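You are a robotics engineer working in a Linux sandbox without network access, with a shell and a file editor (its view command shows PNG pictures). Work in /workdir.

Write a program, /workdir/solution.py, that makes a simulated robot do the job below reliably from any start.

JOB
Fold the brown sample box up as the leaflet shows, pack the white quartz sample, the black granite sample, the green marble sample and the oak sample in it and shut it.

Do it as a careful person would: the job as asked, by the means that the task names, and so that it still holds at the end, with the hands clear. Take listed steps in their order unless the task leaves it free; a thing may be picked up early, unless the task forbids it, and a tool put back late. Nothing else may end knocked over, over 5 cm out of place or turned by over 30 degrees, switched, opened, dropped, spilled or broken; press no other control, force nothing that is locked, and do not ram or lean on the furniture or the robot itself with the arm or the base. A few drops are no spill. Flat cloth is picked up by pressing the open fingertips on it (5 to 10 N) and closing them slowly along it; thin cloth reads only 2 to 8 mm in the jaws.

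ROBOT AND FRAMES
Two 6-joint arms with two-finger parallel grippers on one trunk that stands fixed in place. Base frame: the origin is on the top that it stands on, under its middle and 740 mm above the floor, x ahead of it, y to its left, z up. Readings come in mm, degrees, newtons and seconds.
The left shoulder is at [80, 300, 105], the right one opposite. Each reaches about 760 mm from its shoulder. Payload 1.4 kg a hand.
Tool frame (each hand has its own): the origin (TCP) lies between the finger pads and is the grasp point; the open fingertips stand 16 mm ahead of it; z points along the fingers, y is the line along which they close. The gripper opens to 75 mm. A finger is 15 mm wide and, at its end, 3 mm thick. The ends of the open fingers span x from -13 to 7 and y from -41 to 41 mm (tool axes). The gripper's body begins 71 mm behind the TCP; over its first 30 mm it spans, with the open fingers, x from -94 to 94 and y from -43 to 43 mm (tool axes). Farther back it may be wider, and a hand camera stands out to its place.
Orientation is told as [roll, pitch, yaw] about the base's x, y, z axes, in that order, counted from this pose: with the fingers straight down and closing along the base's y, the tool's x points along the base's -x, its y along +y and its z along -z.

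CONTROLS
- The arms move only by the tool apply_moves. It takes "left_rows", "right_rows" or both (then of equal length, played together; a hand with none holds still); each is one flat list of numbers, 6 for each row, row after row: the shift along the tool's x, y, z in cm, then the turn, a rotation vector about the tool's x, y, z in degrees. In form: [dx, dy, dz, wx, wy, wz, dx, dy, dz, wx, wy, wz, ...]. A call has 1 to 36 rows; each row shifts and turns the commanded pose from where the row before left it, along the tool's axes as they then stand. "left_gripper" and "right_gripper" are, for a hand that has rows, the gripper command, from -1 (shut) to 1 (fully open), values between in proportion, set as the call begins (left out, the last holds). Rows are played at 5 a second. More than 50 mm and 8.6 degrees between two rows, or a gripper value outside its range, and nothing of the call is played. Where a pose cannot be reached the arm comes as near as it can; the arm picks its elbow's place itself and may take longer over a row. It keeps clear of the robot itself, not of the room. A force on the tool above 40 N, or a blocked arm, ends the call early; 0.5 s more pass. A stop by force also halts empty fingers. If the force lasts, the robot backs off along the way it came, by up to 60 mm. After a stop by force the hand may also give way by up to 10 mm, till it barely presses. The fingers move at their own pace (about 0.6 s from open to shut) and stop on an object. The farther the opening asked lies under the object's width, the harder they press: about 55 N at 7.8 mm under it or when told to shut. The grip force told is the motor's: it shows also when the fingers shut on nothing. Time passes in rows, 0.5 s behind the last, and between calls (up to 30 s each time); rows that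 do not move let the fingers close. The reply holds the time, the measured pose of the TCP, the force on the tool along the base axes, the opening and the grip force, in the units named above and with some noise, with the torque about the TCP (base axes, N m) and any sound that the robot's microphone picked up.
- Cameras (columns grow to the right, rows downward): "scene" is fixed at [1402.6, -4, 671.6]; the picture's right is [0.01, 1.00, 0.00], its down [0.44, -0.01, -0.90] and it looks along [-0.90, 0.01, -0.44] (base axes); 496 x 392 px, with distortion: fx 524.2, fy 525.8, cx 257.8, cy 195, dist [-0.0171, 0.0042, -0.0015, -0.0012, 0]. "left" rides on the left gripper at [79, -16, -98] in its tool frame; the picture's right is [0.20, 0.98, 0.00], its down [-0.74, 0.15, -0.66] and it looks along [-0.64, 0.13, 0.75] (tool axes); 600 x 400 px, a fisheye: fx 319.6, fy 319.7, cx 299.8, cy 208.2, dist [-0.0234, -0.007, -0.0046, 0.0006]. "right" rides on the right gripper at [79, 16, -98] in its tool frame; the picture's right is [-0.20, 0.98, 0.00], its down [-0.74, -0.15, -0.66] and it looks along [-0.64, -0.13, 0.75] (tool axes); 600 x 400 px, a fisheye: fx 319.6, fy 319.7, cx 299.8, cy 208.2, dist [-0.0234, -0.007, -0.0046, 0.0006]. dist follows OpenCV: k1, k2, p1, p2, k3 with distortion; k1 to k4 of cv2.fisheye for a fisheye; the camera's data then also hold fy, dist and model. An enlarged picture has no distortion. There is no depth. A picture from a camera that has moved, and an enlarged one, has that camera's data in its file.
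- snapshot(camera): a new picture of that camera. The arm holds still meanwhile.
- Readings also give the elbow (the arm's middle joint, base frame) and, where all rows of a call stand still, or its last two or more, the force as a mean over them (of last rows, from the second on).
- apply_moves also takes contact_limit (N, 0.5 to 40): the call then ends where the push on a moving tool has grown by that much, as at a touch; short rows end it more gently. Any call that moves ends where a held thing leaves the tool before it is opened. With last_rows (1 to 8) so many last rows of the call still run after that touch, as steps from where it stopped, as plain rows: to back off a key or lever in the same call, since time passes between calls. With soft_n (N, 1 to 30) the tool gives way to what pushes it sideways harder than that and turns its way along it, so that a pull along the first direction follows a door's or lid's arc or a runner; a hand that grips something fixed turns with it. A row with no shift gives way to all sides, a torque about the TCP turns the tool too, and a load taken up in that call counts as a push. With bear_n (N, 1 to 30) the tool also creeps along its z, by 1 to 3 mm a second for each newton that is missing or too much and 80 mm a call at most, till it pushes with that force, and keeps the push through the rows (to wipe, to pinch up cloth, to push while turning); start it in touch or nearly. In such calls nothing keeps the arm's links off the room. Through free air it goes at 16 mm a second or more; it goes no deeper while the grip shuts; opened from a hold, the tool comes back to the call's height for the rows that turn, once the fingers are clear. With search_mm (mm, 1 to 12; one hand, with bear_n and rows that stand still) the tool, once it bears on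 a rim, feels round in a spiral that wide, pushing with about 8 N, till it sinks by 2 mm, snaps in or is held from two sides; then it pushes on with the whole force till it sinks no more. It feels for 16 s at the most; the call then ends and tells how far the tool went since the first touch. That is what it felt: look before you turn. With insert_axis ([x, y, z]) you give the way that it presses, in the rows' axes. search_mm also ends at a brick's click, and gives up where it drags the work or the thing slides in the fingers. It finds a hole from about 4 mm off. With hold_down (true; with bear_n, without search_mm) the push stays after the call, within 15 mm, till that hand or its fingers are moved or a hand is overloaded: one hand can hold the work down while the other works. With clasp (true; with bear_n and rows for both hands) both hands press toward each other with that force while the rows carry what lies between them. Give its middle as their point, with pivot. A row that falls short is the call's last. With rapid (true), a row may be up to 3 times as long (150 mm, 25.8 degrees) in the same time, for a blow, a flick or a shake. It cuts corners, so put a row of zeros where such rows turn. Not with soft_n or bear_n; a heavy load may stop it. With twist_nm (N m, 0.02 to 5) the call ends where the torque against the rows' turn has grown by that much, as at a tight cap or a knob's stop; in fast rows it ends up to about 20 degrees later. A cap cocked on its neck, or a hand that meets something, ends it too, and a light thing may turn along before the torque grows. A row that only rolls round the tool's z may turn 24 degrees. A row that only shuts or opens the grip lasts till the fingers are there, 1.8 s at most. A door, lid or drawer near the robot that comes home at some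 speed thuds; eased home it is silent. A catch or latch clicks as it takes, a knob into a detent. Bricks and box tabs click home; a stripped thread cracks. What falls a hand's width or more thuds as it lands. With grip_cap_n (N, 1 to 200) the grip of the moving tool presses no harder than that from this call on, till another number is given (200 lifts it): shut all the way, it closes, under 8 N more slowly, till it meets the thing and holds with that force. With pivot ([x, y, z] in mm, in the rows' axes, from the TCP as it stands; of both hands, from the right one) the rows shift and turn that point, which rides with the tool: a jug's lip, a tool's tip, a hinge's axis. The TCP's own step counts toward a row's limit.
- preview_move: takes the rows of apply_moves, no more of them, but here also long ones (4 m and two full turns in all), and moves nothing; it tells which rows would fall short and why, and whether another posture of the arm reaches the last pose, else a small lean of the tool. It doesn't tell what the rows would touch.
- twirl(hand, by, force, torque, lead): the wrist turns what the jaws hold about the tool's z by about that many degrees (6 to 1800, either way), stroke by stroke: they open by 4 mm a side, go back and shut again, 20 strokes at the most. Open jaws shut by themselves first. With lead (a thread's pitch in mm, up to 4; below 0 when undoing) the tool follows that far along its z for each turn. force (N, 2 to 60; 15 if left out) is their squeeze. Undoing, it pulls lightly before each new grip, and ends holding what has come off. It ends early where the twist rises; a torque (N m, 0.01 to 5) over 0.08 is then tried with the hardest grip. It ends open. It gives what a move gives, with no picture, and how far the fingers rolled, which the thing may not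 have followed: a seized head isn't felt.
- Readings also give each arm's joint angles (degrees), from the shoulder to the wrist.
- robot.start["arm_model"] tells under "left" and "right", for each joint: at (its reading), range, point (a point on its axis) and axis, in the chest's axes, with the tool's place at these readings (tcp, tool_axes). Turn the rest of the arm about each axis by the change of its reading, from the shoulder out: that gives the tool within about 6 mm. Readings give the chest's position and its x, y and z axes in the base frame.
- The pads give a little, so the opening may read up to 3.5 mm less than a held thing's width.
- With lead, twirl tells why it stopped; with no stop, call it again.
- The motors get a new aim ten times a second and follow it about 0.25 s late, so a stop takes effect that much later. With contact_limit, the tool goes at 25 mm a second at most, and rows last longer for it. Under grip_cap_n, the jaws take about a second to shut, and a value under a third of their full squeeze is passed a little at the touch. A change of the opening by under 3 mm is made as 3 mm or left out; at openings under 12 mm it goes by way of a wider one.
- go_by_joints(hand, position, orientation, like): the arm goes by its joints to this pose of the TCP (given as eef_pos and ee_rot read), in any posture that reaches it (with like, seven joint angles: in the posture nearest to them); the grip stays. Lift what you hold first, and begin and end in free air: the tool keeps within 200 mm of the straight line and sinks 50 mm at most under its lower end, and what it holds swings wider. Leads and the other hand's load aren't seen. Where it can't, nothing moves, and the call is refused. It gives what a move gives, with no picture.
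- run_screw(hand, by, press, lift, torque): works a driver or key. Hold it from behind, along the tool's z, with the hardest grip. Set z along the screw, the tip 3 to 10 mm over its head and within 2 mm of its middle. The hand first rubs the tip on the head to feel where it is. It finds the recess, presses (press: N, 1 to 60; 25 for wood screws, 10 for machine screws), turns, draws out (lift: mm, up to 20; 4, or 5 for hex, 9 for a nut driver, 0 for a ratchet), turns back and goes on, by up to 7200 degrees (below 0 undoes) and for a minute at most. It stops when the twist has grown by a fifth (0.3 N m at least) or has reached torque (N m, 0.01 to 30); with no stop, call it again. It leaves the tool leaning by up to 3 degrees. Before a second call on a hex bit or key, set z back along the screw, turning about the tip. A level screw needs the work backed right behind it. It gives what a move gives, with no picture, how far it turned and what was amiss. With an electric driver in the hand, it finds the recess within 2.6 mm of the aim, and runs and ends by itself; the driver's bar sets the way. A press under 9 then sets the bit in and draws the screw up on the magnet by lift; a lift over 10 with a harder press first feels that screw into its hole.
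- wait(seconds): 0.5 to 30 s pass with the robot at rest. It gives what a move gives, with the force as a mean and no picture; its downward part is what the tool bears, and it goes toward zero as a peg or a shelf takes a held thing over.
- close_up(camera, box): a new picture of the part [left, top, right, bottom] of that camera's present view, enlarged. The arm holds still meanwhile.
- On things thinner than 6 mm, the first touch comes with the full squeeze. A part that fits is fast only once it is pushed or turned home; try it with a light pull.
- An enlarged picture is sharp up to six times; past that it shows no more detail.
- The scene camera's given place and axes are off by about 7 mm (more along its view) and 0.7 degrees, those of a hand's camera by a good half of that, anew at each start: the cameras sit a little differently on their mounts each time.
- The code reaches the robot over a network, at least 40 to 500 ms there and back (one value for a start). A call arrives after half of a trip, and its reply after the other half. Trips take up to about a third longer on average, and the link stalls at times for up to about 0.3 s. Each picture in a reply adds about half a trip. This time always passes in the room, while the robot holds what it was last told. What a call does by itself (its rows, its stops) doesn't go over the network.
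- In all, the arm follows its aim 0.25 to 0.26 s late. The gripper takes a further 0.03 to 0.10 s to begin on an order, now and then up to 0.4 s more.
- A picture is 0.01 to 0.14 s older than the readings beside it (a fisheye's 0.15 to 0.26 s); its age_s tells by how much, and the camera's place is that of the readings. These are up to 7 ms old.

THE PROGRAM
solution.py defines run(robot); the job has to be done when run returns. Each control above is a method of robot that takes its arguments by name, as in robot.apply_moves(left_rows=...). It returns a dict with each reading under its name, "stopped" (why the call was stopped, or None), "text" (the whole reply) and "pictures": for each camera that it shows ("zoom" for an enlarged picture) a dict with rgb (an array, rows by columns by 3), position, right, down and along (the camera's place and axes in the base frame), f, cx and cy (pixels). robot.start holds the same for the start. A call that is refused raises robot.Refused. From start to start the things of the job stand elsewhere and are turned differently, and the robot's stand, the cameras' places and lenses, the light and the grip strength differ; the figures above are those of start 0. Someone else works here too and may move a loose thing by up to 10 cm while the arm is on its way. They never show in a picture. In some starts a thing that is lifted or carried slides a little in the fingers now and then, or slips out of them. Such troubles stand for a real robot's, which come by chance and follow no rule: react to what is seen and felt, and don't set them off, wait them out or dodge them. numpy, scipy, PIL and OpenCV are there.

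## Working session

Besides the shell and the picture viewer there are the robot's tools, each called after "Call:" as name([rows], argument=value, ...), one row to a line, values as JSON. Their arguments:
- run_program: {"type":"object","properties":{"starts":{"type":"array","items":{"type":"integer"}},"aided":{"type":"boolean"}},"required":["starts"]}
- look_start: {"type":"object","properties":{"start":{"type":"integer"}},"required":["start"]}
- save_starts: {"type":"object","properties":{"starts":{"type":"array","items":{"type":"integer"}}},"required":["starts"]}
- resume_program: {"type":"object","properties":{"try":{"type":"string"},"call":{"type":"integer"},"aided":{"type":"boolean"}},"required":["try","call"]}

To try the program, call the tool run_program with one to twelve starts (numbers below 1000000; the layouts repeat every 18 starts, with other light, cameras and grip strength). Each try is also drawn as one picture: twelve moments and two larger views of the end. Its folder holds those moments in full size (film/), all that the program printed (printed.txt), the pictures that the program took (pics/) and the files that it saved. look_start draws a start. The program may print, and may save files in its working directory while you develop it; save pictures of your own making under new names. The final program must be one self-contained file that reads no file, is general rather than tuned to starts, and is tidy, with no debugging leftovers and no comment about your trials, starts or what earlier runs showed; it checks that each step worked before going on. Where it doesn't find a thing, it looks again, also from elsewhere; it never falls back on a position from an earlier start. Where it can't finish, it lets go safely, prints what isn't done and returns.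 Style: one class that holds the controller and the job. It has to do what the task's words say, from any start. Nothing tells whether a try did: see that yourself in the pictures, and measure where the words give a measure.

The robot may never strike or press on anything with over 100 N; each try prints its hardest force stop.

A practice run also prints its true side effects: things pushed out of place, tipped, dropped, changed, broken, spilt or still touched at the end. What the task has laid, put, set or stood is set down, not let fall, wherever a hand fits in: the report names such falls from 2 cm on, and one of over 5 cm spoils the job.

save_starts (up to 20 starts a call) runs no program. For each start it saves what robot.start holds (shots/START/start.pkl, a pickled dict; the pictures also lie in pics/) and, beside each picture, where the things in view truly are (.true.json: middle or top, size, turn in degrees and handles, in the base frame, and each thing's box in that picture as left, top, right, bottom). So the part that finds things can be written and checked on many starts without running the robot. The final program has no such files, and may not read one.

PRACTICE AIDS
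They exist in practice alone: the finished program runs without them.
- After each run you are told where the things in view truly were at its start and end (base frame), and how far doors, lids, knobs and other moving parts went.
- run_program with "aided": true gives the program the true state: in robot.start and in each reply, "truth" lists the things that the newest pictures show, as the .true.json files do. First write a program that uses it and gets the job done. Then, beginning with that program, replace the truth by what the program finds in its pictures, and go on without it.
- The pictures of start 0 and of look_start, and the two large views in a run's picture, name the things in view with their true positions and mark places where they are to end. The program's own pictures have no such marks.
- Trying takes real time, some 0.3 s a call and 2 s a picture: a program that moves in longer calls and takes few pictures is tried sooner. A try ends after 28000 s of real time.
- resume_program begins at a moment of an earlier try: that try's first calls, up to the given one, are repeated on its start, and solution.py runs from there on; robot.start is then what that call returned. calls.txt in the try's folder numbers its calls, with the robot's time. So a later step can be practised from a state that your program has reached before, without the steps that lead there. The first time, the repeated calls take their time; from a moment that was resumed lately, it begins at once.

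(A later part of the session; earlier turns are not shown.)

```bash
cd /workdir && cat src/a_geometry.py src/b_box.py
```

```text
"""Folds a flat mailer box as its leaflet shows, packs four samples in it and shuts it.

Lengths are in mm, angles in degrees, forces in N. Points are in the base frame unless they are said
to be in the box's frame: origin in the middle of its floor, X to its right, Y toward its lid.
"""
import re
from collections import Counter, namedtuple
from contextlib import suppress
from functools import partial, reduce
from itertools import islice, product

import cv2
import numpy as np
from scipy import ndimage, optimize
from scipy.sparse import csgraph, csr_matrix
from scipy.spatial.transform import Rotation

# ------------------------------------------------------------------------------------ geometry

EX, EY, UP = np.eye(3)
ZERO = np.zeros(3)
DOWN = np.diag([-1., 1., -1.])


def cos_sin(degrees):
    return np.cos(np.radians(degrees)), np.sin(np.radians(degrees))


def wrap(degrees):
    return (degrees + 180) % 360 - 180


def length(vectors):
    return np.sqrt(dot(vectors, vectors))


def dot(a, b):
    return np.einsum('...i,...i', a, b)


def toward(azimuth):
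    c, s = cos_sin(azimuth)
    return np.stack([c, s, 0 * c], -1)


def azimuth_of(vector):
    return np.degrees(np.arctan2(vector[..., 1], vector[..., 0]))


def turn_by(vectors):
    if np.ndim(vectors) == 1:
        return cv2.Rodrigues(np.radians(vectors))[0]
    return Rotation.from_rotvec(np.radians(vectors).reshape(-1, 3)).as_matrix().reshape(*vectors.shape, 3)


def turn_of(axes):
    return np.degrees(Rotation.from_matrix(axes).as_rotvec())


def tool(heading, lean=0., lean_to=0.):
    """Axes of a hand that points down, its camera behind `heading`, its wrist leant toward `lean_to`."""
    return turn_by(lean * toward(lean_to + 90)) @ turn_by(heading * UP) @ DOWN


def fingers(along, edge):
    """Axes of a hand whose fingers point `along`, with their straight edge toward `edge`."""
    x = edge - along * (edge @ along)
    x = x / length(x)
    return np.stack([x, np.cross(along, x), along], 1)


# ------------------------------------------------------------------------------------ the arms

HANDS = ('left', 'right')
OTHER = {'left': 'right', 'right': 'left'}
SIDE = {'left': 1, 'right': -1}
FOOT = {hand: np.array([60., 300. * SIDE[hand], 105.]) for hand in HANDS}
LOW = np.array([-148., -88., 2., -88., -88., -118.])
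HIGH = np.array([148., 118., 175., 88., 88., 118.])
STIFFNESS = np.array([80., 80., 80., 10., 10., 10.])          # N m / rad
MOST_TRAIL = np.array([9., 9., 9., 13.5, 13.5, 13.5])         # joints that trail their command by more count as blocked
UPPER_ARM, FOREARM, FOREARM_BEND, WRIST_LINK = 264., 252.24, 13.76, 74.
FULL_GRIP = 200.
TIP = np.array([-3., 0., 16.])                                # the fingertips' middle, from the TCP
WRIST_TO_TIP = np.array([44., 0., 166.3]) + TIP


def links(hand, joints):
    """Origins [..., 5, 3] and axes [..., 5, 3, 3] of foot, upper arm, forearm, wrist and fingertips."""
    swing, q2, q3, q4, q5, q6 = np.moveaxis(joints, -1, 0)
    out, side = toward(swing), toward(swing + 90)

    def pitched(angle):
        c, s = cos_sin(angle[..., None])
        return np.stack([c * out - s * UP, side, s * out + c * UP], -1)

    foot, upper, fore, wrist = map(pitched, (0 * q2, q2, q2 + q3 - FOREARM_BEND, q2 + q3 + q4))
    (c5, s5), (c6, s6) = cos_sin(q5[..., None]), cos_sin(q6[..., None])
    across = c5 * side - s5 * wrist[..., 2]
    tip = np.stack([c6 * wrist[..., 0] + s6 * across, c6 * across - s6 * wrist[..., 0],
                    c5 * wrist[..., 2] + s5 * side], -1)
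    steps = [FOOT[hand] + 0 * out, 20 * out, UPPER_ARM * upper[..., 2],
             FOREARM * fore[..., 2] + WRIST_LINK * wrist[..., 2], tip @ WRIST_TO_TIP]
    return np.cumsum(np.stack(steps, -2), -2), np.stack([foot, upper, fore, wrist, tip], -3)


def forward(hand, joints):
    origins, axes = links(hand, joints)
    return origins[..., 4, :], axes[..., 4, :, :]


def inverse(hand, tip, axes):
    """Joint angles for a pose of the fingertips; not a number where it lies beyond the arm's length."""
    wrist = tip - axes @ WRIST_TO_TIP - FOOT[hand]
    swing = azimuth_of(wrist)
    out, side, x, z = toward(swing), toward(swing + 90), axes[..., 0], axes[..., 2]
    pitch = np.degrees(np.arctan2(dot(z, out), z[..., 2]))
    pitch = (pitch + 45) % 360 - 45
    c, s = cos_sin(pitch)
    far, high = dot(wrist, out) - WRIST_LINK * s - 20, wrist[..., 2] - WRIST_LINK * c
    cosine = (far ** 2 + high ** 2 - UPPER_ARM ** 2 - FOREARM ** 2) / (2 * UPPER_ARM * FOREARM)
    bend = np.arccos(np.where(abs(cosine) <= 1, cosine, np.nan))
    q2 = np.degrees(np.arctan2(far, high) - np.arctan2(FOREARM * np.sin(bend), UPPER_ARM + FOREARM * np.cos(bend)))
    q3 = np.degrees(bend) + FOREARM_BEND
    level = c[..., None] * out - s[..., None] * UP
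    q5 = np.degrees(np.arcsin(np.clip(dot(z, side), -1, 1)))
    q6 = np.degrees(np.arctan2(dot(np.cross(level, x), z), dot(level, x)))
    return np.stack([swing, q2, q3, pitch - q2 - q3, q5, q6], -1)


def joints_for(hand, aim):
    """Joint angles for aims. Where its wrist would bend too far, a hand leans toward its foot: more so high up."""
    joints = inverse(hand, aim.tip, aim.axes)
    lean = np.clip(1.3 * np.nan_to_num(joints[..., 3] - 82), 0, np.interp(aim.tip[..., 2], [45, 75], [2, 15]))
    return inverse(hand, aim.tip, turn_by(lean[..., None] * toward(joints[..., 0] - 90)) @ aim.axes)


def spare(joints):
    """How far the joints are from their limits."""
    return np.nan_to_num(np.minimum(joints - LOW, HIGH - joints), nan=-99.).min(-1)


def levers(hand, joints):
    """Joint torques (N m) for each newton of push at the fingertips, and for each N m of twist."""
    origins, axes = links(hand, joints)
    points = origins[..., [0, 1, 2, 3, 3, 3], :]
    points[..., 3, :] -= WRIST_LINK * axes[..., 3, :, 2]
    side = axes[..., 0, :, 1]
    about = np.stack([axes[..., 0, :, 2], side, side, side, -axes[..., 3, :, 0], axes[..., 4, :, 2]], -2)
    return np.cross(about, origins[..., 4:, :] - points) / 1000, about


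def bent(hand, joints, push, twist):
    """The joint angles to ask for, so that the soft arm stands at `joints` while it pushes and twists."""
    per_push, per_twist = levers(hand, joints)
    return joints + np.degrees((dot(per_push, push[..., None, :]) + dot(per_twist, twist[..., None, :])) / STIFFNESS)


# An arm's bulk as balls: link, middle in that link's axes, radius. The fingers' balls come last.
BULK = np.array(
    [(0, 0, 0, z, 56) for z in (-65, 0)]
    + [(1, 0, 0, z, 42) for z in (60, 115, 170, 220, 264)]
    + [(2, -55 + 55 * t, 0, 25 + 227 * t, 37) for t in np.linspace(0, .85, 6)]
    + [(3, 0, 0, -74, 48)] + [(3, x, 0, 0, 42) for x in (-65, -25, 15)]
    + [(4, -41, 0, -145, 33)] + [(4, x, y, -102, 24) for x in (-72, -41, -10) for y in (-22, 22)]
    + [(4, 40, -8, -110, 17), (4, 82, -16, -116, 19)]
    + [(4, x, y * (r - 5), z, r) for x, z, r in ((0, -6, 6), (0, -28, 9), (0, -56, 12), (-25, -30, 9), (-52, -58, 12))
       for y in (-1, 1)], float)
RADII = BULK[:, 4]
FIRST_FOREARM, FIRST_WRIST, FIRST_HAND, FIRST_FINGER = 7, 13, 17, len(BULK) - 10
TABLE_WEIGHT = np.where(np.arange(len(BULK)) < FIRST_FINGER, 1, 3)      # fingers have to come close to the table
TABLE_GRACE = np.where(BULK[:, 3] == -6, 99, 0)
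POLE_RADIUS, POLE_FOOT_RADIUS, POLE_FOOT_HEIGHT = 28., 50., 95.
KEEP_OFF = np.array([(0, 0, 35, 65)] + [(x, side * y, z, radius) for side in (1, -1)
                                        for x, y, z, radius in ((60, 300, 90, 78), (72, 220, 40, 40), (72, 380, 40, 40))], float)


def hand_balls(hand, tip, axes, jaws):
    """Middles [..., ball, 3] of the balls that make up a hand."""
    local = BULK[FIRST_HAND:, 1:4] * [1, SIDE[hand], 1]
    apart = np.sign(local * EY) * (np.arange(FIRST_HAND, len(BULK)) >= FIRST_FINGER)[:, None] / 2
    return tip[..., None, :] + (local + apart * np.asarray(jaws)[..., None, None]) @ np.swapaxes(axes, -1, -2)


def balls(hand, joints, jaws):
    """Middles [..., ball, 3] of the balls that make up an arm."""
    origins, axes = links(hand, np.nan_to_num(joints))
    parts = [origins[..., link, None, :] + BULK[BULK[:, 0] == link, 1:4] @ np.swapaxes(axes[..., link, :, :], -1, -2)
             for link in range(4)]
    return np.concatenate(parts + [hand_balls(hand, origins[..., 4, :], axes[..., 4, :, :], jaws)], -2)


def gap_between(a, radii_a, b, radii_b):
    """The least gap between two sets of balls."""
    square = dot(a, a)[..., :, None] + dot(b, b)[..., None, :] - 2 * a @ np.swapaxes(b, -1, -2)
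    return (np.sqrt(np.maximum(square, 0)) - radii_a[:, None] - radii_b).min((-1, -2))


def gap_between_arms(a, b):
    return gap_between(a[..., 2:, :], RADII[2:], b[..., 2:, :], RADII[2:])


def gap_to_robot(middles, pole=POLE_RADIUS):
    """An arm's least gap to the camera pole, to the zones that the robot keeps its hands out of, and to its own upper arm."""
    return np.min([(length(middles[..., 2:, :2]) - pole - RADII[2:]).min(-1),
                   gap_between(middles[..., FIRST_WRIST:, :], RADII[FIRST_WRIST:], KEEP_OFF[:, :3], KEEP_OFF[:, 3]),
                   gap_between(middles[..., FIRST_HAND:, :], RADII[FIRST_HAND:] + 4, middles[..., 2:FIRST_FOREARM, :], RADII[2:FIRST_FOREARM])], 0)


def gap_to_table(middles):
    return ((middles[..., 2] - RADII) * TABLE_WEIGHT + TABLE_GRACE)[..., 2:].min(-1)


# ------------------------------------------------------------------------------------ the box

CARD = 3.
HALF, WALL = 76.5, 48.                  # the floor's half width between creases; the walls' height
EAR_CREASE, TOP_CREASE, INNER_CREASE = 73.2, -124.5, -131.2
LID_CREASE, FLAP_CREASE, WING_CREASE = 124.5, 267.7, 71.8
FRONT_END, TAB_END, FLAP_END = -175.5, -178.7, 307.
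NAME, END = {-1: 'left', 1: 'right'}, {-1: 'front', 1: 'back'}
FRONT = -90
Panel = namedtuple('Panel', 'parent crease outward outline')


def mirrored(half):
    return half + [(-x, y) for x, y in reversed(half)]


def flat_panels():
    """Each panel of the flat blank: what it hangs on, a point of that crease, its way outward, its outline."""
    panels = {
        'floor': Panel(None, None, None, mirrored([(HALF, -HALF), (HALF, HALF)])),
        'front wall': Panel('floor', (0, -HALF), -EY, mirrored([(75.5, TOP_CREASE), (75.5, -HALF)])),
        'wall top': Panel('front wall', (0, TOP_CREASE), -EY, mirrored([(72.5, INNER_CREASE), (72.5, TOP_CREASE)])),
        'inner wall': Panel('wall top', (0, INNER_CREASE), -EY, mirrored([
            (26, FRONT_END), (26, TAB_END), (58, TAB_END), (58, FRONT_END), (71.7, FRONT_END), (71.7, INNER_CREASE)])),
        'back wall': Panel('floor', (0, HALF), EY, mirrored([(75.5, HALF), (75.5, LID_CREASE)])),
        'lid': Panel('back wall', (0, LID_CREASE), EY, mirrored([(WING_CREASE, LID_CREASE), (WING_CREASE, FLAP_CREASE)])),
        'lid flap': Panel('lid', (0, FLAP_CREASE), EY, mirrored([(66, FLAP_CREASE), (55, FLAP_END)]))}
    for sign, name in NAME.items():
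        def outline(*points):
            return [(sign * x, y) for x, y in points[::sign]]

        side = f'{name} side'
        panels[side] = Panel('floor', (sign * HALF, 0), sign * EX, outline(
            (HALF, -EAR_CREASE), (124.3, -EAR_CREASE), (124.3, EAR_CREASE), (HALF, EAR_CREASE)))
        panels[f'{name} front ear'] = Panel(side, (0, -EAR_CREASE), -EY, outline(
            (78.5, -131.7), (111, -131.7), (122.4, -113), (122.4, -EAR_CREASE), (78.5, -EAR_CREASE)))
        panels[f'{name} back ear'] = Panel(side, (0, EAR_CREASE), EY, outline(
            (78.5, EAR_CREASE), (122.4, EAR_CREASE), (122.4, 110), (113, 129.3), (78.5, 129.3)))
        panels[f'{name} lid wing'] = Panel('lid', (sign * WING_CREASE, 0), sign * EX, outline(
            (WING_CREASE, 131.5), (84, 134), (101, 152), (111, 176), (111, 245), (WING_CREASE, 259)))
    return panels


PANELS = flat_panels()
CREASES = [name for name in PANELS if name != 'floor']
POINT_OWNERS = [name for name, panel in PANELS.items() for _ in range(2 * len(panel.outline) + 1)]
LOCKED = {'front wall': 90, 'wall top': 85, 'inner wall': 95,
          **{f'{name} {part}': 89 for name in NAME.values() for part in ('side', 'front ear')}}

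LAID_OUT, AJAR = {'back wall': 0, 'lid': 0}, {'back wall': 90, 'lid': 64}


def hangs_on(name, creases):
    return name in creases or name != 'floor' and hangs_on(PANELS[name].parent, creases)


LID_PANELS = [name for name in PANELS if hangs_on(name, ['back wall'])]


def folded(angles):
    """For each panel the turn and the shift that take it from the flat blank to its place in the box's frame."""
    places = {'floor': (np.eye(3), ZERO)}
    for name in CREASES:
        panel = PANELS[name]
        point = np.array([*panel.crease, CARD / 2])
        turn = turn_by(angles[name] * np.array([panel.outward[1], -panel.outward[0], 0]))
        axes, shift = places[panel.parent]
        places[name] = axes @ turn, axes @ (point - turn @ point) + shift
    return places


def card_points(angles):
    """Points spread over the card: where they lie on the flat blank, and where they are in the box's frame."""
    flat, places = [], folded(angles)
    for name, panel in PANELS.items():
        corners = np.array([(x, y, CARD / 2) for x, y in panel.outline])
        flat.append(np.vstack([corners, (corners + np.roll(corners, 1, 0)) / 2, corners.mean(0)]))
    return np.vstack(flat), np.vstack([points @ places[name][0].T + places[name][1] for name, points in zip(PANELS, flat)])


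def on_strip(wall, bend, along):
    """How far out and how high a point on the outside of the inner wall is, from the front wall's crease."""
    parts = np.array([(WALL, wall), (TOP_CREASE - INNER_CREASE, wall + min(bend, 90)), (along, wall + bend), (CARD / 2, wall + bend - 90)])
    c, s = cos_sin(parts[:, 1])
    return parts[:, 0] @ c, parts[:, 0] @ s + CARD / 2


def on_lid(back, lid):
    """For these angles of the back wall and the lid: the middle of the lid's crease, and the ways along and into it."""
    c, s = cos_sin(back)
    origin = np.array([0, HALF + WALL * c, CARD / 2 + WALL * s])
    c, s = cos_sin(back + lid)
    return origin, np.array([0, c, s]), np.array([0, -s, c])


def gap_to_box(middles, radii, angles, names=PANELS):
    """The least gap between balls, given in the box's frame, and these panels."""
    places, gaps = folded(angles), []
    for name in names:
        axes, shift = places[name]
        outline = np.array(PANELS[name].outline)
        flat = (middles - shift) @ axes
        beyond = flat - np.clip(flat, [*outline.min(0), 0], [*outline.max(0), CARD])
        gaps.append((length(beyond) - radii).min(-1))
    return np.min(gaps, 0)


# A pose of the fingertips, with the force and the torque (N m) that they exert and the opening of the jaws.
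Aim = namedtuple('Aim', 'tip axes jaws push twist', defaults=[0., ZERO, ZERO])


def raised(aim, by):
    return Aim(aim.tip + by * UP, aim.axes, aim.jaws)


def drawn_back(aim, by):
    return Aim(aim.tip - by * aim.axes[:, 2], aim.axes, aim.jaws)


def by_finger(point, axes, jaws, finger, push=ZERO):
    """The aim that puts the pad of one finger (1 or -1 along the tool's y) on a point."""
    lever = axes[:, 1] * finger * jaws / 2
    return Aim(point - lever, axes, jaws, push, np.cross(lever, push) / 1000)


def across(point, outward, flip):
    """Makes aims for jaws that close across a crease, by the place of one finger's pad (1: the outer finger)."""
    azimuth = azimuth_of(outward)

    def aim(far, high, jaws, lean=0., push=(0, 0), finger=1):
        return by_finger(point + far * outward + high * UP, tool(azimuth + 90 * flip, lean, azimuth), jaws,
                         -flip * finger, push[0] * outward + push[1] * UP)
    return aim


def swept(at, angle, lean, along, lift):
    """The aim of shut fingers on the edge of a side at this angle, that push along the side and lift it."""
    c, s = cos_sin(angle)
    return at((WALL - 3) * c + 1.5 * s + 3, WALL * s * (1 - .2 * s ** 2), 0, lean, (-along * c - lift * s, lift * c - along * s))


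def on_wall(wall, way, lean, jaws=0., tilt=0.):
    """The grip on the wall that lies toward the azimuth `wall`, with the box tipped back by `tilt`."""
    turn, hinge, along = turn_by(-tilt * EX), HALF * EY, wall + 90 * way
    tip = toward(wall) * (HALF + jaws / 4 if wall != FRONT else HALF - CARD) + 15 * toward(along) + 22 * UP
    return Aim(hinge + turn @ (tip - hinge), turn @ tool(along + 180, lean, along), jaws)


def behind_lid(heading, back, lid, far=105., off=2., push=ZERO):
    """The aim of a finger on the lid's outside."""
    origin, along, inward = on_lid(back, lid)
    return Aim(origin + far * along - off * inward, tool(heading, np.interp(back + lid, [100, 160], [36, 25]), 90), 0., push)


def stacked(aims):
    return Aim(*(np.array(field, float) for field in zip(*aims)))


def picked(aims, index):
    return Aim(*(field[index] for field in aims))


def carried(aim, axes, origin):
    """Aims that are given in a frame, told in the frame outside."""
    def turned(vectors):
        return dot(axes, vectors[..., None, :])

    return Aim(turned(aim.tip) + origin, axes @ aim.axes, aim.jaws, turned(aim.push), turned(aim.twist))


def frame_of(place):
    """Axes and origin of a thing that stands at (x, y, yaw), or of a stack of them."""
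    place = np.asarray(place, float)
    x = toward(place[..., 2])
    return np.stack([x, toward(place[..., 2] + 90), UP + 0 * x], -1), place * [1, 1, 0]


def shift_to(place, start):
    shift = np.asarray(place) - start
    shift[..., 2] = wrap(shift[..., 2])
    return shift


def apart(places, place):
    """How far the box's walls have to go between places."""
    return length(shift_to(places, place) * [1, 1, 2.])


def bulk(hand, aim):
    """How far an aim is from the joints' limits, and the arm's balls, as it stands and as it is asked to."""
    joints = joints_for(hand, aim)
    asked = bent(hand, np.nan_to_num(joints), aim.push, aim.twist)
    strain = 4 * (MOST_TRAIL - abs(np.nan_to_num(asked - joints))).min(-1)
    return np.min([spare(joints), spare(asked), strain], 0), balls(hand, joints, aim.jaws), balls(hand, asked, aim.jaws)


def clear_of_box(aims, angles, names=PANELS):
    """The least gap between the box and either hand at these aims, leaving out the very fingertips."""
    kept = BULK[FIRST_HAND:, 3] != -6
    return np.min([gap_to_box(hand_balls(hand, aims.tip, aims.axes, aims.jaws)[..., kept, :], RADII[FIRST_HAND:][kept], angles, names)
                   for hand in HANDS], 0)


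def presses(points, force, angles, high=2.):
    """Ways [way, aim] for a hand to hold the card down at one of these points."""
    aims = [Aim(np.array([*point, high]), tool(heading, lean, to), 0., -force * UP) for point in points
            for heading in range(0, 360, 45) for lean in (12, 26, 38) for to in range(0, 360, 45)]
    ways = stacked([stacked([raised(aim, 92 - high * .9), raised(aim, 8), raised(aim, -2), aim]) for aim in aims])
    return picked(ways, clear_of_box(ways, angles)[:, -1] > 4)


def lid_way(heading, angles, last):
    """The aims of a finger that gets behind the lid, raises the back wall by it and bends the lid over to this angle."""
    back, lid = angles['back wall'], min(angles['lid'], last - 10)
    approach = ((185, 5), (160, 22), (135, 14)) if back + lid < 40 else ((135, 45), (130, 28), (125, 14))
    return ([behind_lid(heading, back, lid, far, off) for far, off in approach]
            + [behind_lid(heading, back + t * (90 - back), lid, 130 - 12 * t, 10 - 8 * t) for t in np.linspace(.2, 1, 5)]
            + [behind_lid(heading, 90, angle, push=-UP * angle / 70) for angle in np.linspace(lid, last, 7)[1:]])


def lid_lifts(angles):
    """Ways [way, aim] to hold the lid ajar."""
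    return stacked([stacked(lid_way(heading, angles, AJAR['lid'])) for heading in (0, 180)])


def bearing(hold, push):
    """A hold that also bears against the other hand's push, as far as its own pressure lets it."""
    return hold._replace(push=hold.push + push * [1, 1, 0] * hold.push[..., 2:] / 20)


def drawn_in(hand, outward):
    """A hand held high and near its foot, swung outward by this angle."""
    azimuth = SIDE[hand] * outward
    return Aim(FOOT[hand] * [1, 1, 0] + 235 * toward(azimuth) + 235 * UP, tool(azimuth, 24, azimuth + 180), 75.)


REST = {hand: drawn_in(hand, 25) for hand in HANDS}

# ------------------------------------------------------------------------------------ the samples

SAMPLE, SAMPLE_HEIGHT, TRAY_FLOOR, GRIP_HEIGHT = 45., 20., 4., 6.
SLOTS = {'white quartz': (-30, 32), 'black granite': (30, 32), 'green marble': (-30, -26), 'oak': (30, -26)}
PICK_LEANS = (-12, 0, 12, 24)

# ------------------------------------------------------------------------------------ the table

LEAST, FAIR, ENOUGH, AMPLE = 3., 9., 14., 40.                 # room to make do with, to stay for, to plan with, of no more use
REGRIP = 10.                                                  # what a new grip on the box costs, in strides of PLACES
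CELL = 10.
CELLS = np.stack(np.meshgrid(np.arange(-300, 901, CELL), np.arange(-800, 801, CELL), 0., indexing='ij'), -1)[:, :, 0]
LOW_THINGS, TALL_THINGS = 30., 280.                           # how high they are taken to be
MOUNTS = np.array([(0, 0, POLE_FOOT_RADIUS)] + [(60, side * y, radius) for side in (1, -1) for y, radius in ((225, 45), (300, 56), (375, 45))])
PLACES = np.stack(np.meshgrid(np.arange(140, 501, 20.), np.arange(-300, 301, 20.), np.arange(-180, 180, 10.), indexing='ij'), -1)


def distances_to(cells):
    """For each cell of the table's map, how far it is from the marked cells; below zero within them."""
    if not cells.any():
        return np.full(cells.shape, 999.)
    return CELL * (ndimage.distance_transform_edt(~cells) - ndimage.distance_transform_edt(cells) + cells - .5)


def largest_patch(cells):
    """The largest group of marked cells, with its gaps and bays filled."""
    labels, patch = ndimage.label(ndimage.binary_closing(cells, np.ones((3, 3)), 2))[0], np.zeros(cells.shape, np.uint8)
    if labels.any():
        corners = np.argwhere(labels.T == 1 + np.bincount(labels.ravel())[1:].argmax())
        cv2.fillConvexPoly(patch, cv2.convexHull(corners.astype(np.int32)), 1)
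    return patch > 0


def looked_up(field, points):
    index = ((points[..., :2] - CELLS[0, 0, :2]) / CELL + .5).astype(int)
    return field[index[..., 0].clip(0, field.shape[0] - 1), index[..., 1].clip(0, field.shape[1] - 1)]


# A step of the job: the manoeuvre, its styles for each hand, the ways to hold the box for it (from the box's angles),
# the angles that it should leave, each with the least that will do, or None where that is not measured,
# the sample that it needs, and the angles that the hold brings about.
Step = namedtuple('Step', 'words script styles holds result sample held', defaults=[None, {}])
MOST_TRIES = 5
Plan = namedtuple('Plan', 'step angles aims holds')
Choice = namedtuple('Choice', 'room hand style aims hold')


def is_done(step, angles):
    return all(angles[name] >= least for name, (_, least) in step.result.items() if least is not None)


def either_hand(*choices):
    return dict.fromkeys(HANDS, list(product(*choices)))


def after(angles, step):
    return {**angles, **{name: angle for name, (angle, _) in step.result.items()}}
```

```bash
cd /workdir && cat src/e_see.py
```

```text
    # -------------------------------------------------------------------------------- seeing

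    def state(self):
        return np.r_[(*self.offset.values(), self.place, [self.angles[name] for name in CREASES], np.zeros(6))]

    def camera(self, shot, state=None):
        """The true place and axes of the camera that took a picture."""
        state = self.state() if state is None else state
        errors, jolt = state[ERRORS[shot.camera]], state[JOLT]
        if shot.camera == 'scene':
            return shot.eye + errors[:3], turn_by(errors[3:]) @ shot.axes
        tip, axes = forward(shot.camera, shot.joints + errors)
        axes = turn_by(jolt[3:]) @ axes
        return tip + jolt[:3] + axes @ (shot.eye + self.mount[shot.camera]), axes @ shot.axes

    def spots(self, shot, points, state=None):
        eye, axes = self.camera(shot, state)
        return pixels(shot.picture, (points - eye) @ axes)

    def shot_of(self, camera, picture):
        tip, axes = self.read(camera) if camera in HANDS else (ZERO, np.eye(3))
        edges = edge_maps(picture['rgb'])
        shot = Shot(camera, picture, inverse(camera, tip, axes) if camera in HANDS else None, (picture['position'] - tip) @ axes,
                    axes.T @ np.stack([picture[key] for key in ('right', 'down', 'along')], 1),
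                    edges, softened(edges, 2, 41).astype(np.float16), np.zeros(edges.shape[2:], np.uint8))
        shot.clear[4:-4, 4:-4] = 1
        if camera in HANDS:
            cv2.circle(shot.clear, (round(picture['cx']), round(picture['cy'])), 400, 0, 160)
            shot.clear[335:] = 0
            for side in (1, -1):
                corners = (FINGER + self.jaws(camera) / 2 * EY) * [1, side, 1]
                cv2.fillConvexPoly(shot.clear, cv2.convexHull(pixels(picture, (corners - shot.eye) @ shot.axes).astype(np.int32)), 0)
        eye, axes = self.camera(shot)
        parts = [(height * UP, POLE_FOOT_RADIUS if height < POLE_FOOT_HEIGHT else POLE_RADIUS + height / 30) for height in range(10, 700, 20)]
        for hand in HANDS:
            parts += list(zip(balls(hand, self.joints(hand), self.jaws(hand)), RADII))[:FIRST_FOREARM if hand == camera else None]
        for middle, radius in parts:
            ray = (middle - eye) @ axes
            if ray[2] > .3 * length(ray):
                cv2.circle(shot.clear, pixels(picture, ray).astype(int).tolist(), int(picture['f'] * (radius + 5) / length(ray)), 0, -1)
        return shot

    def snap(self, camera, points=None):
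        """A new picture. That of the scene camera is enlarged on these points, or on the box."""
        if camera in HANDS:
            return self.shot_of(camera, self.call('snapshot', camera=camera)['pictures'][camera])
        spots = self.spots(self.lenses[camera], self.in_room(Aim(card_points(self.angles)[1], np.eye(3))).tip if points is None else points)
        size = self.lenses[camera].clear.shape[::-1]
        box = np.r_[(spots.min(0) - 12).clip(0, np.subtract(size, 40)), (spots.max(0) + 12).clip(40, size)]
        return self.shot_of(camera, self.call('close_up', camera=camera, box=box.tolist())['pictures']['zoom'])

    def sighting(self, shot, state):
        """The card's lines as a picture should show them, and how much each point counts."""
        axes, origin = frame_of(state[PLACE])
        lines, seen = box_lines(dict(zip(CREASES, state[ANGLES])), (self.camera(shot, state)[0] - origin) @ axes)
        spots, ahead = self.spots(shot, np.stack([lines.points, lines.points + lines.ways]) @ axes.T + origin, state)
        return Lines(spots, ahead - spots, lines.dark), seen * shot.clear[cells_of(shot.clear, spots)] * length(ahead - spots).clip(max=1)

    def slopes(self, shot, state):
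        """How the pixels of the card's lines move with each tracked number: [point, 2, number]."""
        def spots(state):
            axes, origin = frame_of(state[PLACE])
            return self.spots(shot, box_lines(dict(zip(CREASES, state[ANGLES])), None)[0].points @ axes.T + origin, state)

        return np.stack([spots(state + .01 * unit) for unit in np.eye(len(state))], -1) / .01 - spots(state)[..., None] / .01

    def snapped(self, shot, state, slopes, reaches):
        """Draws the card's lines onto the edges nearby. Gives the state, how well it matches and what the picture tells."""
        start, prior = self.state(), np.linalg.inv(self.doubts)
        for reach in reaches:
            lines, weights = self.sighting(shot, state)
            used, offs = weights > 0, np.arange(-reach, reach + .1, .5)
            normals = (lines.ways[:, ::-1] * [-1, 1] / (length(lines.ways)[:, None] + 1e-9))[used]
            probes = lines.points[used, None] + normals[:, None] * offs[:, None]
            layers = (lines.dark * len(DIRECTIONS) + direction_across(lines.ways))[used, None] + 0 * offs
            found = ndimage.map_coordinates(shot.edges.reshape(-1, *shot.clear.shape), [layers, probes[..., 1], probes[..., 0]], float, 1)
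            found *= shot.clear[cells_of(shot.clear, probes)] / 255
            best = (found * np.exp(-(offs / reach) ** 2 / 2.9)).argmax(1)
            strength = found[np.arange(len(best)), best] * (abs(offs[best]) < reach) * weights[used]
            rows, step = dot(np.swapaxes(slopes[used], 1, 2), normals[:, None]), 0 * state
            for _ in range(4):
                trust = strength / (1 + ((offs[best] - rows @ step) / max(1, reach / 4)) ** 2) ** 1.5 / 4
                told = rows.T * trust @ rows
                step = np.linalg.solve(told + prior, rows.T @ (trust * offs[best]) + prior @ (start - state))
            state = state + step
        matched = strength @ np.exp(-(offs[best] - rows @ step) ** 2 / 2)
        return Fit(matched - (state - start) @ prior @ (state - start) / 2, matched / (weights.sum() + 10), weights.sum(), state, told + prior)

    def aligned(self, shot):
        """The best fit of the box to a picture, sought among all states that the present doubts allow."""
        state = self.state()
        slopes, (lines, weights) = self.slopes(shot, state), self.sighting(shot, state)
        used = weights > 0
        guesses = np.random.default_rng(0).multivariate_normal(0 * state, 1.2 * self.doubts, 4000, method='cholesky')
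        cells = cells_of(shot.clear, lines.points[used] + np.moveaxis(slopes[used] @ guesses.T, -1, 0))
        scores = shot.soft[(1 * lines.dark[used], direction_across(lines.ways[used]), *cells)] * shot.clear[cells] @ weights[used]
        starts = [state, *(state + guesses[np.argsort(-scores)[:6]])]
        state = max((self.snapped(shot, start, slopes, (9, 6, 4)) for start in starts), key=lambda fit: fit.score).state
        return self.snapped(shot, state, self.slopes(shot, state), (4, 3, 3))

    def take_in(self, fit):
        self.offset = {camera: fit.state[part] for camera, part in ERRORS.items()}
        self.place, self.angles = fit.state[PLACE], dict(zip(CREASES, fit.state[ANGLES]))
        self.doubts[:-6, :-6] = np.linalg.inv(fit.certainty)[:-6, :-6]

    def outline_scores(self, shot, lines, middle, count, cell, yaws):
        """How well level lines match a picture [yaw, x, y], with their frame at each cell of a square around `middle`."""
        rim = int(length(lines.points[:, :2]).max() / cell) + 1
        grid = square_grid(middle, count + rim, cell)
        edges = np.array([[cv2.dilate(part, np.ones((3, 3))) for part in kind] for kind in shot.edges])
        scores, heights = np.zeros((len(yaws), 2 * count + 1, 2 * count + 1), np.float32), np.round(lines.points[:, 2] / 8)
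        for height in np.unique(heights):
            level = Lines(*(field[heights == height] for field in lines))
            spots, along_x, along_y = self.spots(shot, grid + level.points[:, 2].mean() * UP + np.array([ZERO, EX, EY])[:, None, None])
            ways = np.array([c * (along_x - spots) + s * (along_y - spots) for c, s in zip(*cos_sin(DIRECTIONS))])
            cells = cells_of(shot.clear, spots)
            maps = softened(edges[(slice(None), direction_across(ways), *cells)], 1, int(105 / cell)) * shot.clear[cells] * length(ways).clip(max=1).astype(np.float32)
            for score, yaw in zip(scores, yaws):
                corners = np.round(level.points @ turn_by(yaw * UP).T / cell).astype(int) + rim
                directions = np.round((azimuth_of(level.ways) + yaw) / 15).astype(int) % len(DIRECTIONS)
                for (x, y, _), direction, dark in zip(corners, directions, level.dark):
                    score += maps[int(dark), direction, x:x + 2 * count + 1, y:y + 2 * count + 1]
        return scores

    def blocks_in(self, shot, middle, reach):
        """The blocks of a sample's size that a picture shows near a point, the clearest first."""
        yaws, count, tones = np.arange(0, 90, 3.), int(reach / 2), tints(shot.picture)
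        grid, scores = square_grid(middle, count, 2), self.outline_scores(shot, sample_lines(), middle, count, 2, yaws)
        cells = cells_of(shot.clear, self.spots(shot, CELLS[self.tray]))
        tray, colours = tones[(slice(None), *cells)][:, shot.clear[cells] > 0], sample_colours(*tones)
        if tray.shape[1] > 30:
            colours &= length(np.moveaxis(tones, 0, -1) - np.median(tray, 1)) > .25
        cells = cells_of(shot.clear, self.spots(shot, square_grid(middle, count + 9, 2) + (TRAY_FLOOR + SAMPLE_HEIGHT) * UP))
        *shares, shown = ndimage.uniform_filter(1. * np.array([*colours * shot.clear, shot.clear])[(slice(None), *cells)], (1, 19, 19))[:, 9:-9, 9:-9]
        shares = shares / shown.clip(.5)
        merits = scores.max(0) * shares.sum(0).clip(0, .7) ** .5
        return [Block(merits[cell], np.array([*grid[cell][:2], yaws[scores[(slice(None), *cell)].argmax()]]), shares[(slice(None), *cell)])
                for cell in peaks_of(merits, grid, 6, lambda a, b: length(a - b) / SAMPLE) if merits[cell] > 3.5]

    def map_table(self, shots):
        """Maps what stands on the table and where it ends. What no picture shows is kept off as a low thing."""
        views = []
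        for camera in ERRORS:
            own = [(shot, tints(shot.picture), cells_of(shot.clear, self.spots(shot, CELLS))) for shot in shots if shot.camera == camera]
            bright, yellow, red = np.hstack([tones[(slice(None), *cells)][:, shot.clear[cells] > 0] for shot, tones, cells in own])
            lit = np.percentile(bright + yellow, 90)
            pale = .45 * np.median(yellow[woody(bright + yellow - lit, yellow, red)])
            for shot, (bright, yellow, red), cells in own:
                labels = ndimage.label(woody(bright + yellow - lit, yellow, red) & (yellow > pale) & (shot.clear > 0))[0]
                wood = (np.bincount(labels.ravel()) > labels.size / 30)[labels] & (labels > 0)
                far = np.where(shot.clear[cells], length(CELLS - self.camera(shot)[0]) if camera in HANDS else 740, 999)
                views.append([far] + [field[cells] for field in (bright + yellow - lit, yellow, red, wood)]
                             + [wood[cells_of(wood, self.spots(shot, CELLS + 100 * UP))]])
        far, warmth, yellow, red, wood, clear_above = np.swapaxes(views, 0, 1)
        shown, patch = far < 750, np.ones((3, 3))
        other = ndimage.binary_dilation(ndimage.binary_opening(shown & (wood == 0), patch[None]), patch[None])
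        table = ndimage.binary_opening((shown & ~other).any(0), patch)
        table |= (length(CELLS[..., None, :2] - MOUNTS[:, :2]) < MOUNTS[:, 2] + 25).any(-1)
        under_box = gap_to_box(self.in_box(Aim(CELLS, np.eye(3))).tip[..., None, :], 0, self.angles) < 15
        blue = np.take_along_axis(shown & (yellow < .12) & (warmth < -.45), far.argmin(0)[None], 0)[0]
        self.tray = largest_patch(ndimage.binary_opening(blue & largest_patch(table), patch[:2, :2]))
        beside_tray = distances_to(self.tray) < 30
        dark = shown.any(0) & ~(shown & ((warmth > -.42) | (red > .45))).any(0)
        void = ndimage.binary_dilation(ndimage.binary_opening(dark & ~beside_tray, patch, 3), patch, 2) & ~table & ~self.tray
        tall = ndimage.binary_closing(ndimage.binary_opening(shown.any(0) & ~table & ~void & ~beside_tray, patch, 2), patch, 3)
        labels, count = ndimage.label(tall)
        on_table, seen_over = (ndimage.mean(cells, labels, range(count + 1))[labels] for cells in (largest_patch(table), clear_above.any(0)))
        tall = ndimage.binary_opening(tall & (on_table > .2) & ~under_box, patch, 2)
        void |= shown.any(0) & (distances_to(largest_patch(table)) > -35) & ~table & ~tall & ~beside_tray & ~under_box
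        self.to_void, self.to_tall = distances_to(void), distances_to(tall & (seen_over < .85))
        self.to_thing = distances_to(ndimage.binary_opening(~table & ~void & ~under_box, patch) | self.tray | tall)

    # -------------------------------------------------------------------------------- looking

    def doubt(self, part, by):
        index = np.arange(len(self.doubts))[part]
        self.doubts[index, index] += np.square(by)

    def doubt_angles(self, creases, by):
        self.doubt([ANGLES.start + CREASES.index(name) for name in creases], by)

    def worth(self, shot, creases):
        """How much a picture tells of the box's place, and of the angles of these creases."""
        state, bent_state = self.state(), self.state()
        bent_state[ANGLES] += 4 * np.isin(CREASES, creases)
        lines, weights = self.sighting(shot, state)
        (x, y), (along_x, along_y) = (self.sighting(shot, bent_state)[0].points - lines.points).T, lines.ways.T
        return np.sqrt(weights.sum()) + 2 * np.sqrt(weights @ abs(x * along_y - y * along_x).clip(max=3))

    def view(self, target, creases=None, hands=HANDS, shunned=()):
        """Takes a picture of a point (of the box, if creases are given), from elsewhere than the shunned ones."""
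        options = []
        for hand in hands:
            aims = viewpoints(hand, target, (215, 265) if creases is not None else (250, 300, 350))
            joints = joints_for(hand, aims)
            middles = balls(hand, joints, 75.)
            rooms = np.min([3 * spare(joints), self.gap_to_all(middles),
                            gap_between_arms(middles, bulk(OTHER[hand], REST[OTHER[hand]])[1]), np.full(len(joints), 30)], 0)
            for index in np.flatnonzero(rooms > ENOUGH):
                shot = self.lenses[hand]._replace(joints=joints[index] - self.offset[hand])
                eye = self.camera(shot)[0]
                merit = (eye - target)[2] / 8 if creases is None else self.worth(shot, creases)
                merit += min([length(eye - self.camera(old)[0]) for old in shunned] + [160]) / 8 + rooms[index] / 3
                options.append((merit - length(joints[index] - self.joints(hand)) / 50, hand, picked(aims, index)))
        if not options:
            raise RuntimeError('no camera gets a view')
        _, hand, aim = max(options, key=lambda option: option[0])
        self.go_to({hand: aim})
        return self.snap(hand)

    def view_box(self, creases=(), **options):
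        wanted = np.isin(list(PANELS), creases)[OWNERS]
        points = box_lines(self.angles, None)[0].points
        target = .7 * points[wanted].mean(0) + .3 * points.mean(0) if wanted.any() else points.mean(0) / 2
        return self.view(self.in_room(Aim(target, np.eye(3))).tip, creases, **options)

    def follow(self, shots):
        """Corrects what is tracked by the pictures that match it, and gives their fits."""
        fits = []
        for shot in shots:
            self.doubt(ERRORS[shot.camera], .1 * (shot.camera in HANDS))
            fits.append(self.aligned(shot))
            if fits[-1].match > MATCH:
                self.take_in(fits[-1])
        return fits

    def fits_well(self, shots):
        return all(fit.shown < 40 or fit.match > GOOD_MATCH[shot.camera] for shot, fit in zip(shots, self.follow(shots)))

    def locate_box(self, shots, place, reach, turn):
        """The likeliest places of the box within this reach and this turn of a place."""
        yaws, count = place[2] + np.arange(-turn, turn, 3.), int(reach / 5)
        lines, seen = box_lines(self.angles, 999 * UP)
        lines, scores = Lines(*(field[(seen > 0) & (abs(lines.ways[:, 2]) < .15)] for field in lines)), 0
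        for shot in shots:
            bright, yellow, red = tints(shot.picture)
            wood = cv2.morphologyEx(np.uint8(woody(bright + yellow - 5.7, yellow, red)), cv2.MORPH_CLOSE, np.ones((9, 9)))
            found = self.outline_scores(shot._replace(clear=shot.clear * cv2.erode(wood, np.ones((9, 9)))), lines, place, count, 5, yaws)
            scores = scores + ndimage.maximum_filter(found, (3, 9, 9), mode='wrap').clip(0) ** 2 + found / 10
        places = square_grid(place, count, 5) + yaws[:, None, None, None] * UP
        return [places[index] for index in peaks_of(scores, places, 4, lambda a, b: apart(a, b) / 60)]

    def settle_on(self, guesses, shots):
        """Takes the guess at the box's place that fits the pictures best, if it fits most of them, and tells whether it does."""
        known, outcomes = (self.offset, self.place, self.angles, self.doubts), []
        for guess in guesses:
            self.offset, self.place, self.angles, self.doubts = known[0], guess, known[2], known[3].copy()
            self.doubt(PLACE, FIRST_DOUBTS[PLACE])
            fits = [fit for fit in self.follow(shots) if fit.match > MATCH]
            outcomes.append((sum(fit.score for fit in fits), len(fits) > len(shots) / 2, (self.offset, self.place, self.angles, self.doubts)))
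        _, found, best = max(outcomes, key=lambda outcome: outcome[0])
        self.offset, self.place, self.angles, self.doubts = best if found else known
        return found

    def survey(self):
        """Pictures of the table all round, from the hands held high and from the scene camera."""
        shots = []
        for swings in ((0, 0), (-45, 15), (-85, 25), (25, -85), (15, -45)):
            self.go_to({hand: drawn_in(hand, swing) for hand, swing in zip(HANDS, swings)})
            shots += [self.snap(hand) for hand, swing in zip(HANDS, swings) if swing <= 0]
        self.go_to({})
        return shots + [self.snap('scene', np.array([(0, 300, 0), (0, -480, 0), (300, -480, 0), (560, -100, 0), (560, 200, 0)]))]

    def find_box(self, shots):
        """Finds the box from these pictures and from nearer ones, which it adds to them."""
        for turn in range(3):
            guesses, views = self.locate_box(shots[-12:], (250, 0, 0), 400, 180), []
            self.place = guesses[turn]
            for hand in ('left', 'left', 'right', 'right'):
                with suppress(RuntimeError):
                    views.append(self.view_box(hands=[hand], shunned=views))
            shots += views
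            for hand in HANDS:
                error = mount_error([shot for shot in shots if shot.camera == hand], self.robot.start[f'{hand}_opening'])
                self.mount[hand] = self.mount[hand] if error is None else error
            if self.settle_on(guesses, views + [self.snap('scene')]):
                return
        raise RuntimeError('the box is not to be seen')

    def measure(self, creases, shots):
        """Finds the angles of these creases by trying them all, together with those of the crease that each hangs on.
        Tells whether the pictures leave no doubt."""
        jolts, sure = [fit.state[JOLT] for fit in self.follow(shots)], True
        for name in sorted(creases, key=CREASES.index):
            parent = PANELS[name].parent
            tried = {name: range(-9, 140, 3), **{parent: range(0, 97, 6) for _ in range(parent in creases)}}
            trials, scores = np.array(list(product(*tried.values())), float), []
            for angles in trials:
                self.angles.update(zip(tried, angles))
                scores.append(0.)
                for shot, jolt in zip(shots, jolts):
                    lines, weights = self.sighting(shot, np.r_[self.state()[:-6], jolt])
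                    scores[-1] += shot.soft[(1 * lines.dark, direction_across(lines.ways), *cells_of(shot.clear, lines.points))] @ weights
            best = trials[np.argmax(scores)]
            self.angles.update(zip(tried, best))
            sure &= max(scores) > np.max(scores, where=abs(trials.sum(1) - best.sum()) > 15, initial=-99) + 2
        self.doubt_angles(creases, 2)
        return self.fits_well(shots) and sure

    def track(self, shots):
        """Follows the box in these pictures. Where they do not show it as they should, it is sought around its place."""
        known = self.offset, self.place, self.angles, self.doubts.copy()
        if not self.fits_well(shots):
            guesses = [known[1], self.place]
            self.offset, self.place, self.angles, self.doubts = known
            wide = self.snap('scene', self.place * [1, 1, 0] + 380 * toward(np.arange(0, 360, 45)))
            self.settle_on(guesses + self.locate_box(shots + [wide], self.place, 130, 39), shots + [wide])

    def inspect(self, creases):
        """Measures where the box is and how these creases stand."""
        self.doubt(PLACE, (3, 3, 2))
        self.doubt_angles(creases, 6)
        self.angles, shots = dict(self.angles), []
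        for turn in range(3):
            shots.append(self.view_box(creases, shunned=shots[1:]))
            if not turn:
                shots.insert(0, self.snap('scene'))
            self.track(shots)
            if self.measure(creases, shots):
                break

    def find_samples(self, names, middle):
        """Finds these samples near a point, looking from more and more sides till each has shown its own colour."""
        taken = [place for name, place in self.sample_places().items() if name not in names]
        blocks, shots, middle = [], [], middle * [1, 1, 0]
        for turn in range(7):
            target = middle + 20 * UP + (turn > 3) * 110 * toward(120 * turn)
            with suppress(RuntimeError):
                shots.append(self.view(target, shunned=shots))
                blocks += [block for block in self.blocks_in(shots[-1], target, 170)
                           if all(length((block.place - place)[:2]) > 25 for place in taken)]
            found = merged(blocks)
            if turn and len(found) >= len(names):
                merits = np.array([block.merit * block.shares.clip(0, .5) for block in found]).T[[list(SLOTS).index(name) for name in names]]
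                rows, columns = optimize.linear_sum_assignment(np.log(merits + .1), True)
                if merits[rows, columns].min() > 3:
                    self.samples.update({name: found[column].place for name, column in zip(names, columns)})
                    return shots
        raise RuntimeError('a sample is not to be seen')

    def sample_places(self):
        return {**self.samples, **{name: self.in_room(Aim(np.array([*SLOTS[name], 0]), np.eye(3))).tip for name in self.packed}}

    def tray_middle(self):
        if not self.tray.any():
            raise RuntimeError('the tray is not to be seen')
        return CELLS[self.tray].mean(0)
```

```bash
cd /workdir && python3 dev/sum.py 104 | cut -c1-260 | head -150; cat dev/res.sh; ls runs | tail -8
```

```text
104_start1 | 29:L side up r34 LS78 | 51:R side up l34 RS79 err9,1,-0 | 73:L front ear in r35 LFE91 err9,2,-0 | 88:mv 260,-240,-10r35 | 100:L back ear in r21 LBE91 | 115:R back ear in r16 RBE92 | 130:mv 240,-140,10r40 | 142:R front ear in r26 RFE93 | 157:crease

104_start5 | 29:R side up r22 RS79 | 51:L side up l22 LS79 | 73:mv 300,0,-70r40 | 85:L front ear in l26 LFE94 | 100:R back ear in r24 RBE91 | 115:mv 300,0,-100l40 | 127:R front ear in r9 RFE94 | 143:mv 400,-100,30r11 | 155:L back ear in r17 LBE93 | 170:crease 
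   !! Trying to lock the front wall: the inner wall does not come down.
   FW54/50 WT32/52 IW22/5 LS80 LFE92 RS79 RFE92 | 251:lock front wall r18 
   !! Trying to lock the front wall: the inner wall does not come down.
   FW54 WT43/52 IW14/8 LS79 LFE93 RS79 RFE88/92 | 286:lock front wall r19 <stop 3 (right hand): left> <heard: click, click> | 326:mv 480,-40,60r28 | 338:back wall up r40 BW38 | 352:bend L wing l21 BW38 LLW84/73 | 370:mv 320,-60,50r40 
   !! Trying to bend the right wing: the right hand does not reach.
   LLW83/73 | 378:mv 320,-60,50r40 
   !! Trying to bend the right wing: the right hand does not reach.
   | 386:mv 320,-60,50r40 | 399:bend R wing l17 BW37 RLW70/74 | 417:bend flap l17 BW13 flap63 | 435:set R wing l23 BW8 RLW97 | 451:set L wing r20 BW7 LLW98 | 469:pack white quartz l39 | 486:pack black granite r40 | 505:pack green marble r40 | 522:pack oak r40 

104_start6 | 29:R side up l32 RS78 | 51:L side up r30 LS78 | 73:R front ear in l22 RFE94 | 88:mv 280,-20,70l40 | 100:L front ear in r23 LFE92 | 115:L back ear in r15 LBE93 | 130:mv 300,-100,100r40 | 142:R back ear in l17 RBE93 | 158:crease wall top r17 WT85/78
   !! Trying to lock the front wall: stopped in row 1 (right hand): the force on the tool passed its limit at 40 N (the readings are from after the stop); t
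   FW89 WT83/88 IW95/91 LS89 LFE78/90 RS89 RFE78/90 | 258:lock front wall r27 
   !! Trying to lock the front wall: the inner wall does not come down.
   FW90 WT85/89 IW91 LS90 LFE21/90 RS89 RFE102/90 | 288:mv 220,-20,130l40 LFE21/90 RFE102/90 | 300:L front ear in r22 LFE101/90 RFE102/90 | 315:lock front wall r25 
   !! Trying to lock the front wall: the inner wall does not come down.
   FW92 WT96/91 IW94/88 LS91 LFE99/90 RS89 RFE98/90 | 343:lock front wall r25 <stop 2 (right hand): the force on the tool pa> 
   !! Trying to lock the front wall: stopped in row 2 (right hand): the force on the tool passed its limit at 40 N (the readings are from after the stop); t
   FW90 WT84/92 IW105/87 LS91 LFE98/90 RS89 RFE8/90 | 386:mv 300,-80,80r40 IW106/87 RFE9/90 | 398:R front ear in l15 IW106/87 RFE95/90 <END cpu 355 1101s> 

104_start8 | 29:R side up r16 <['left hand out of reach, approached as far a> 
   !! Trying to look: a move fell short.
   <['left hand out of reach, approached as far a> <['left hand out of reach, approached as far a> 
   !! Trying to look: a move fell short.
   RS82 | 64:mv 340,-140,40r21 | 76:L side up r18 LS33 | 98:L side up r18 LS78 | 116:L front ear in r35 LFE93 | 131:L back ear in r29 LBE93 | 146:mv 220,-220,10r21 | 158:R back ear in r18 RBE93 | 173:R front ear in r15 RFE93 | 188:crease wall top r21 WT69 | 21

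#!/bin/bash
# res.sh RUNGLOB STATECALL[:CALL] files...
cd /workdir/dev; run=$(ls -d ../runs/$1* | tail -1); n=${2%%:*}; c=${2##*:}; shift; shift
cat ../src/[a-x]_*.py z.py "$@" > ../solution.py; echo "NCALL=$c" >> ../solution.py; echo "STATE='$(cat $run/state_$n.txt)'" >> ../solution.py; python3 -m py_compile ../solution.py; basename $run
103_start0
103_start10
103_start2
103_start4
104_start1
104_start5
104_start6
104_start8
```

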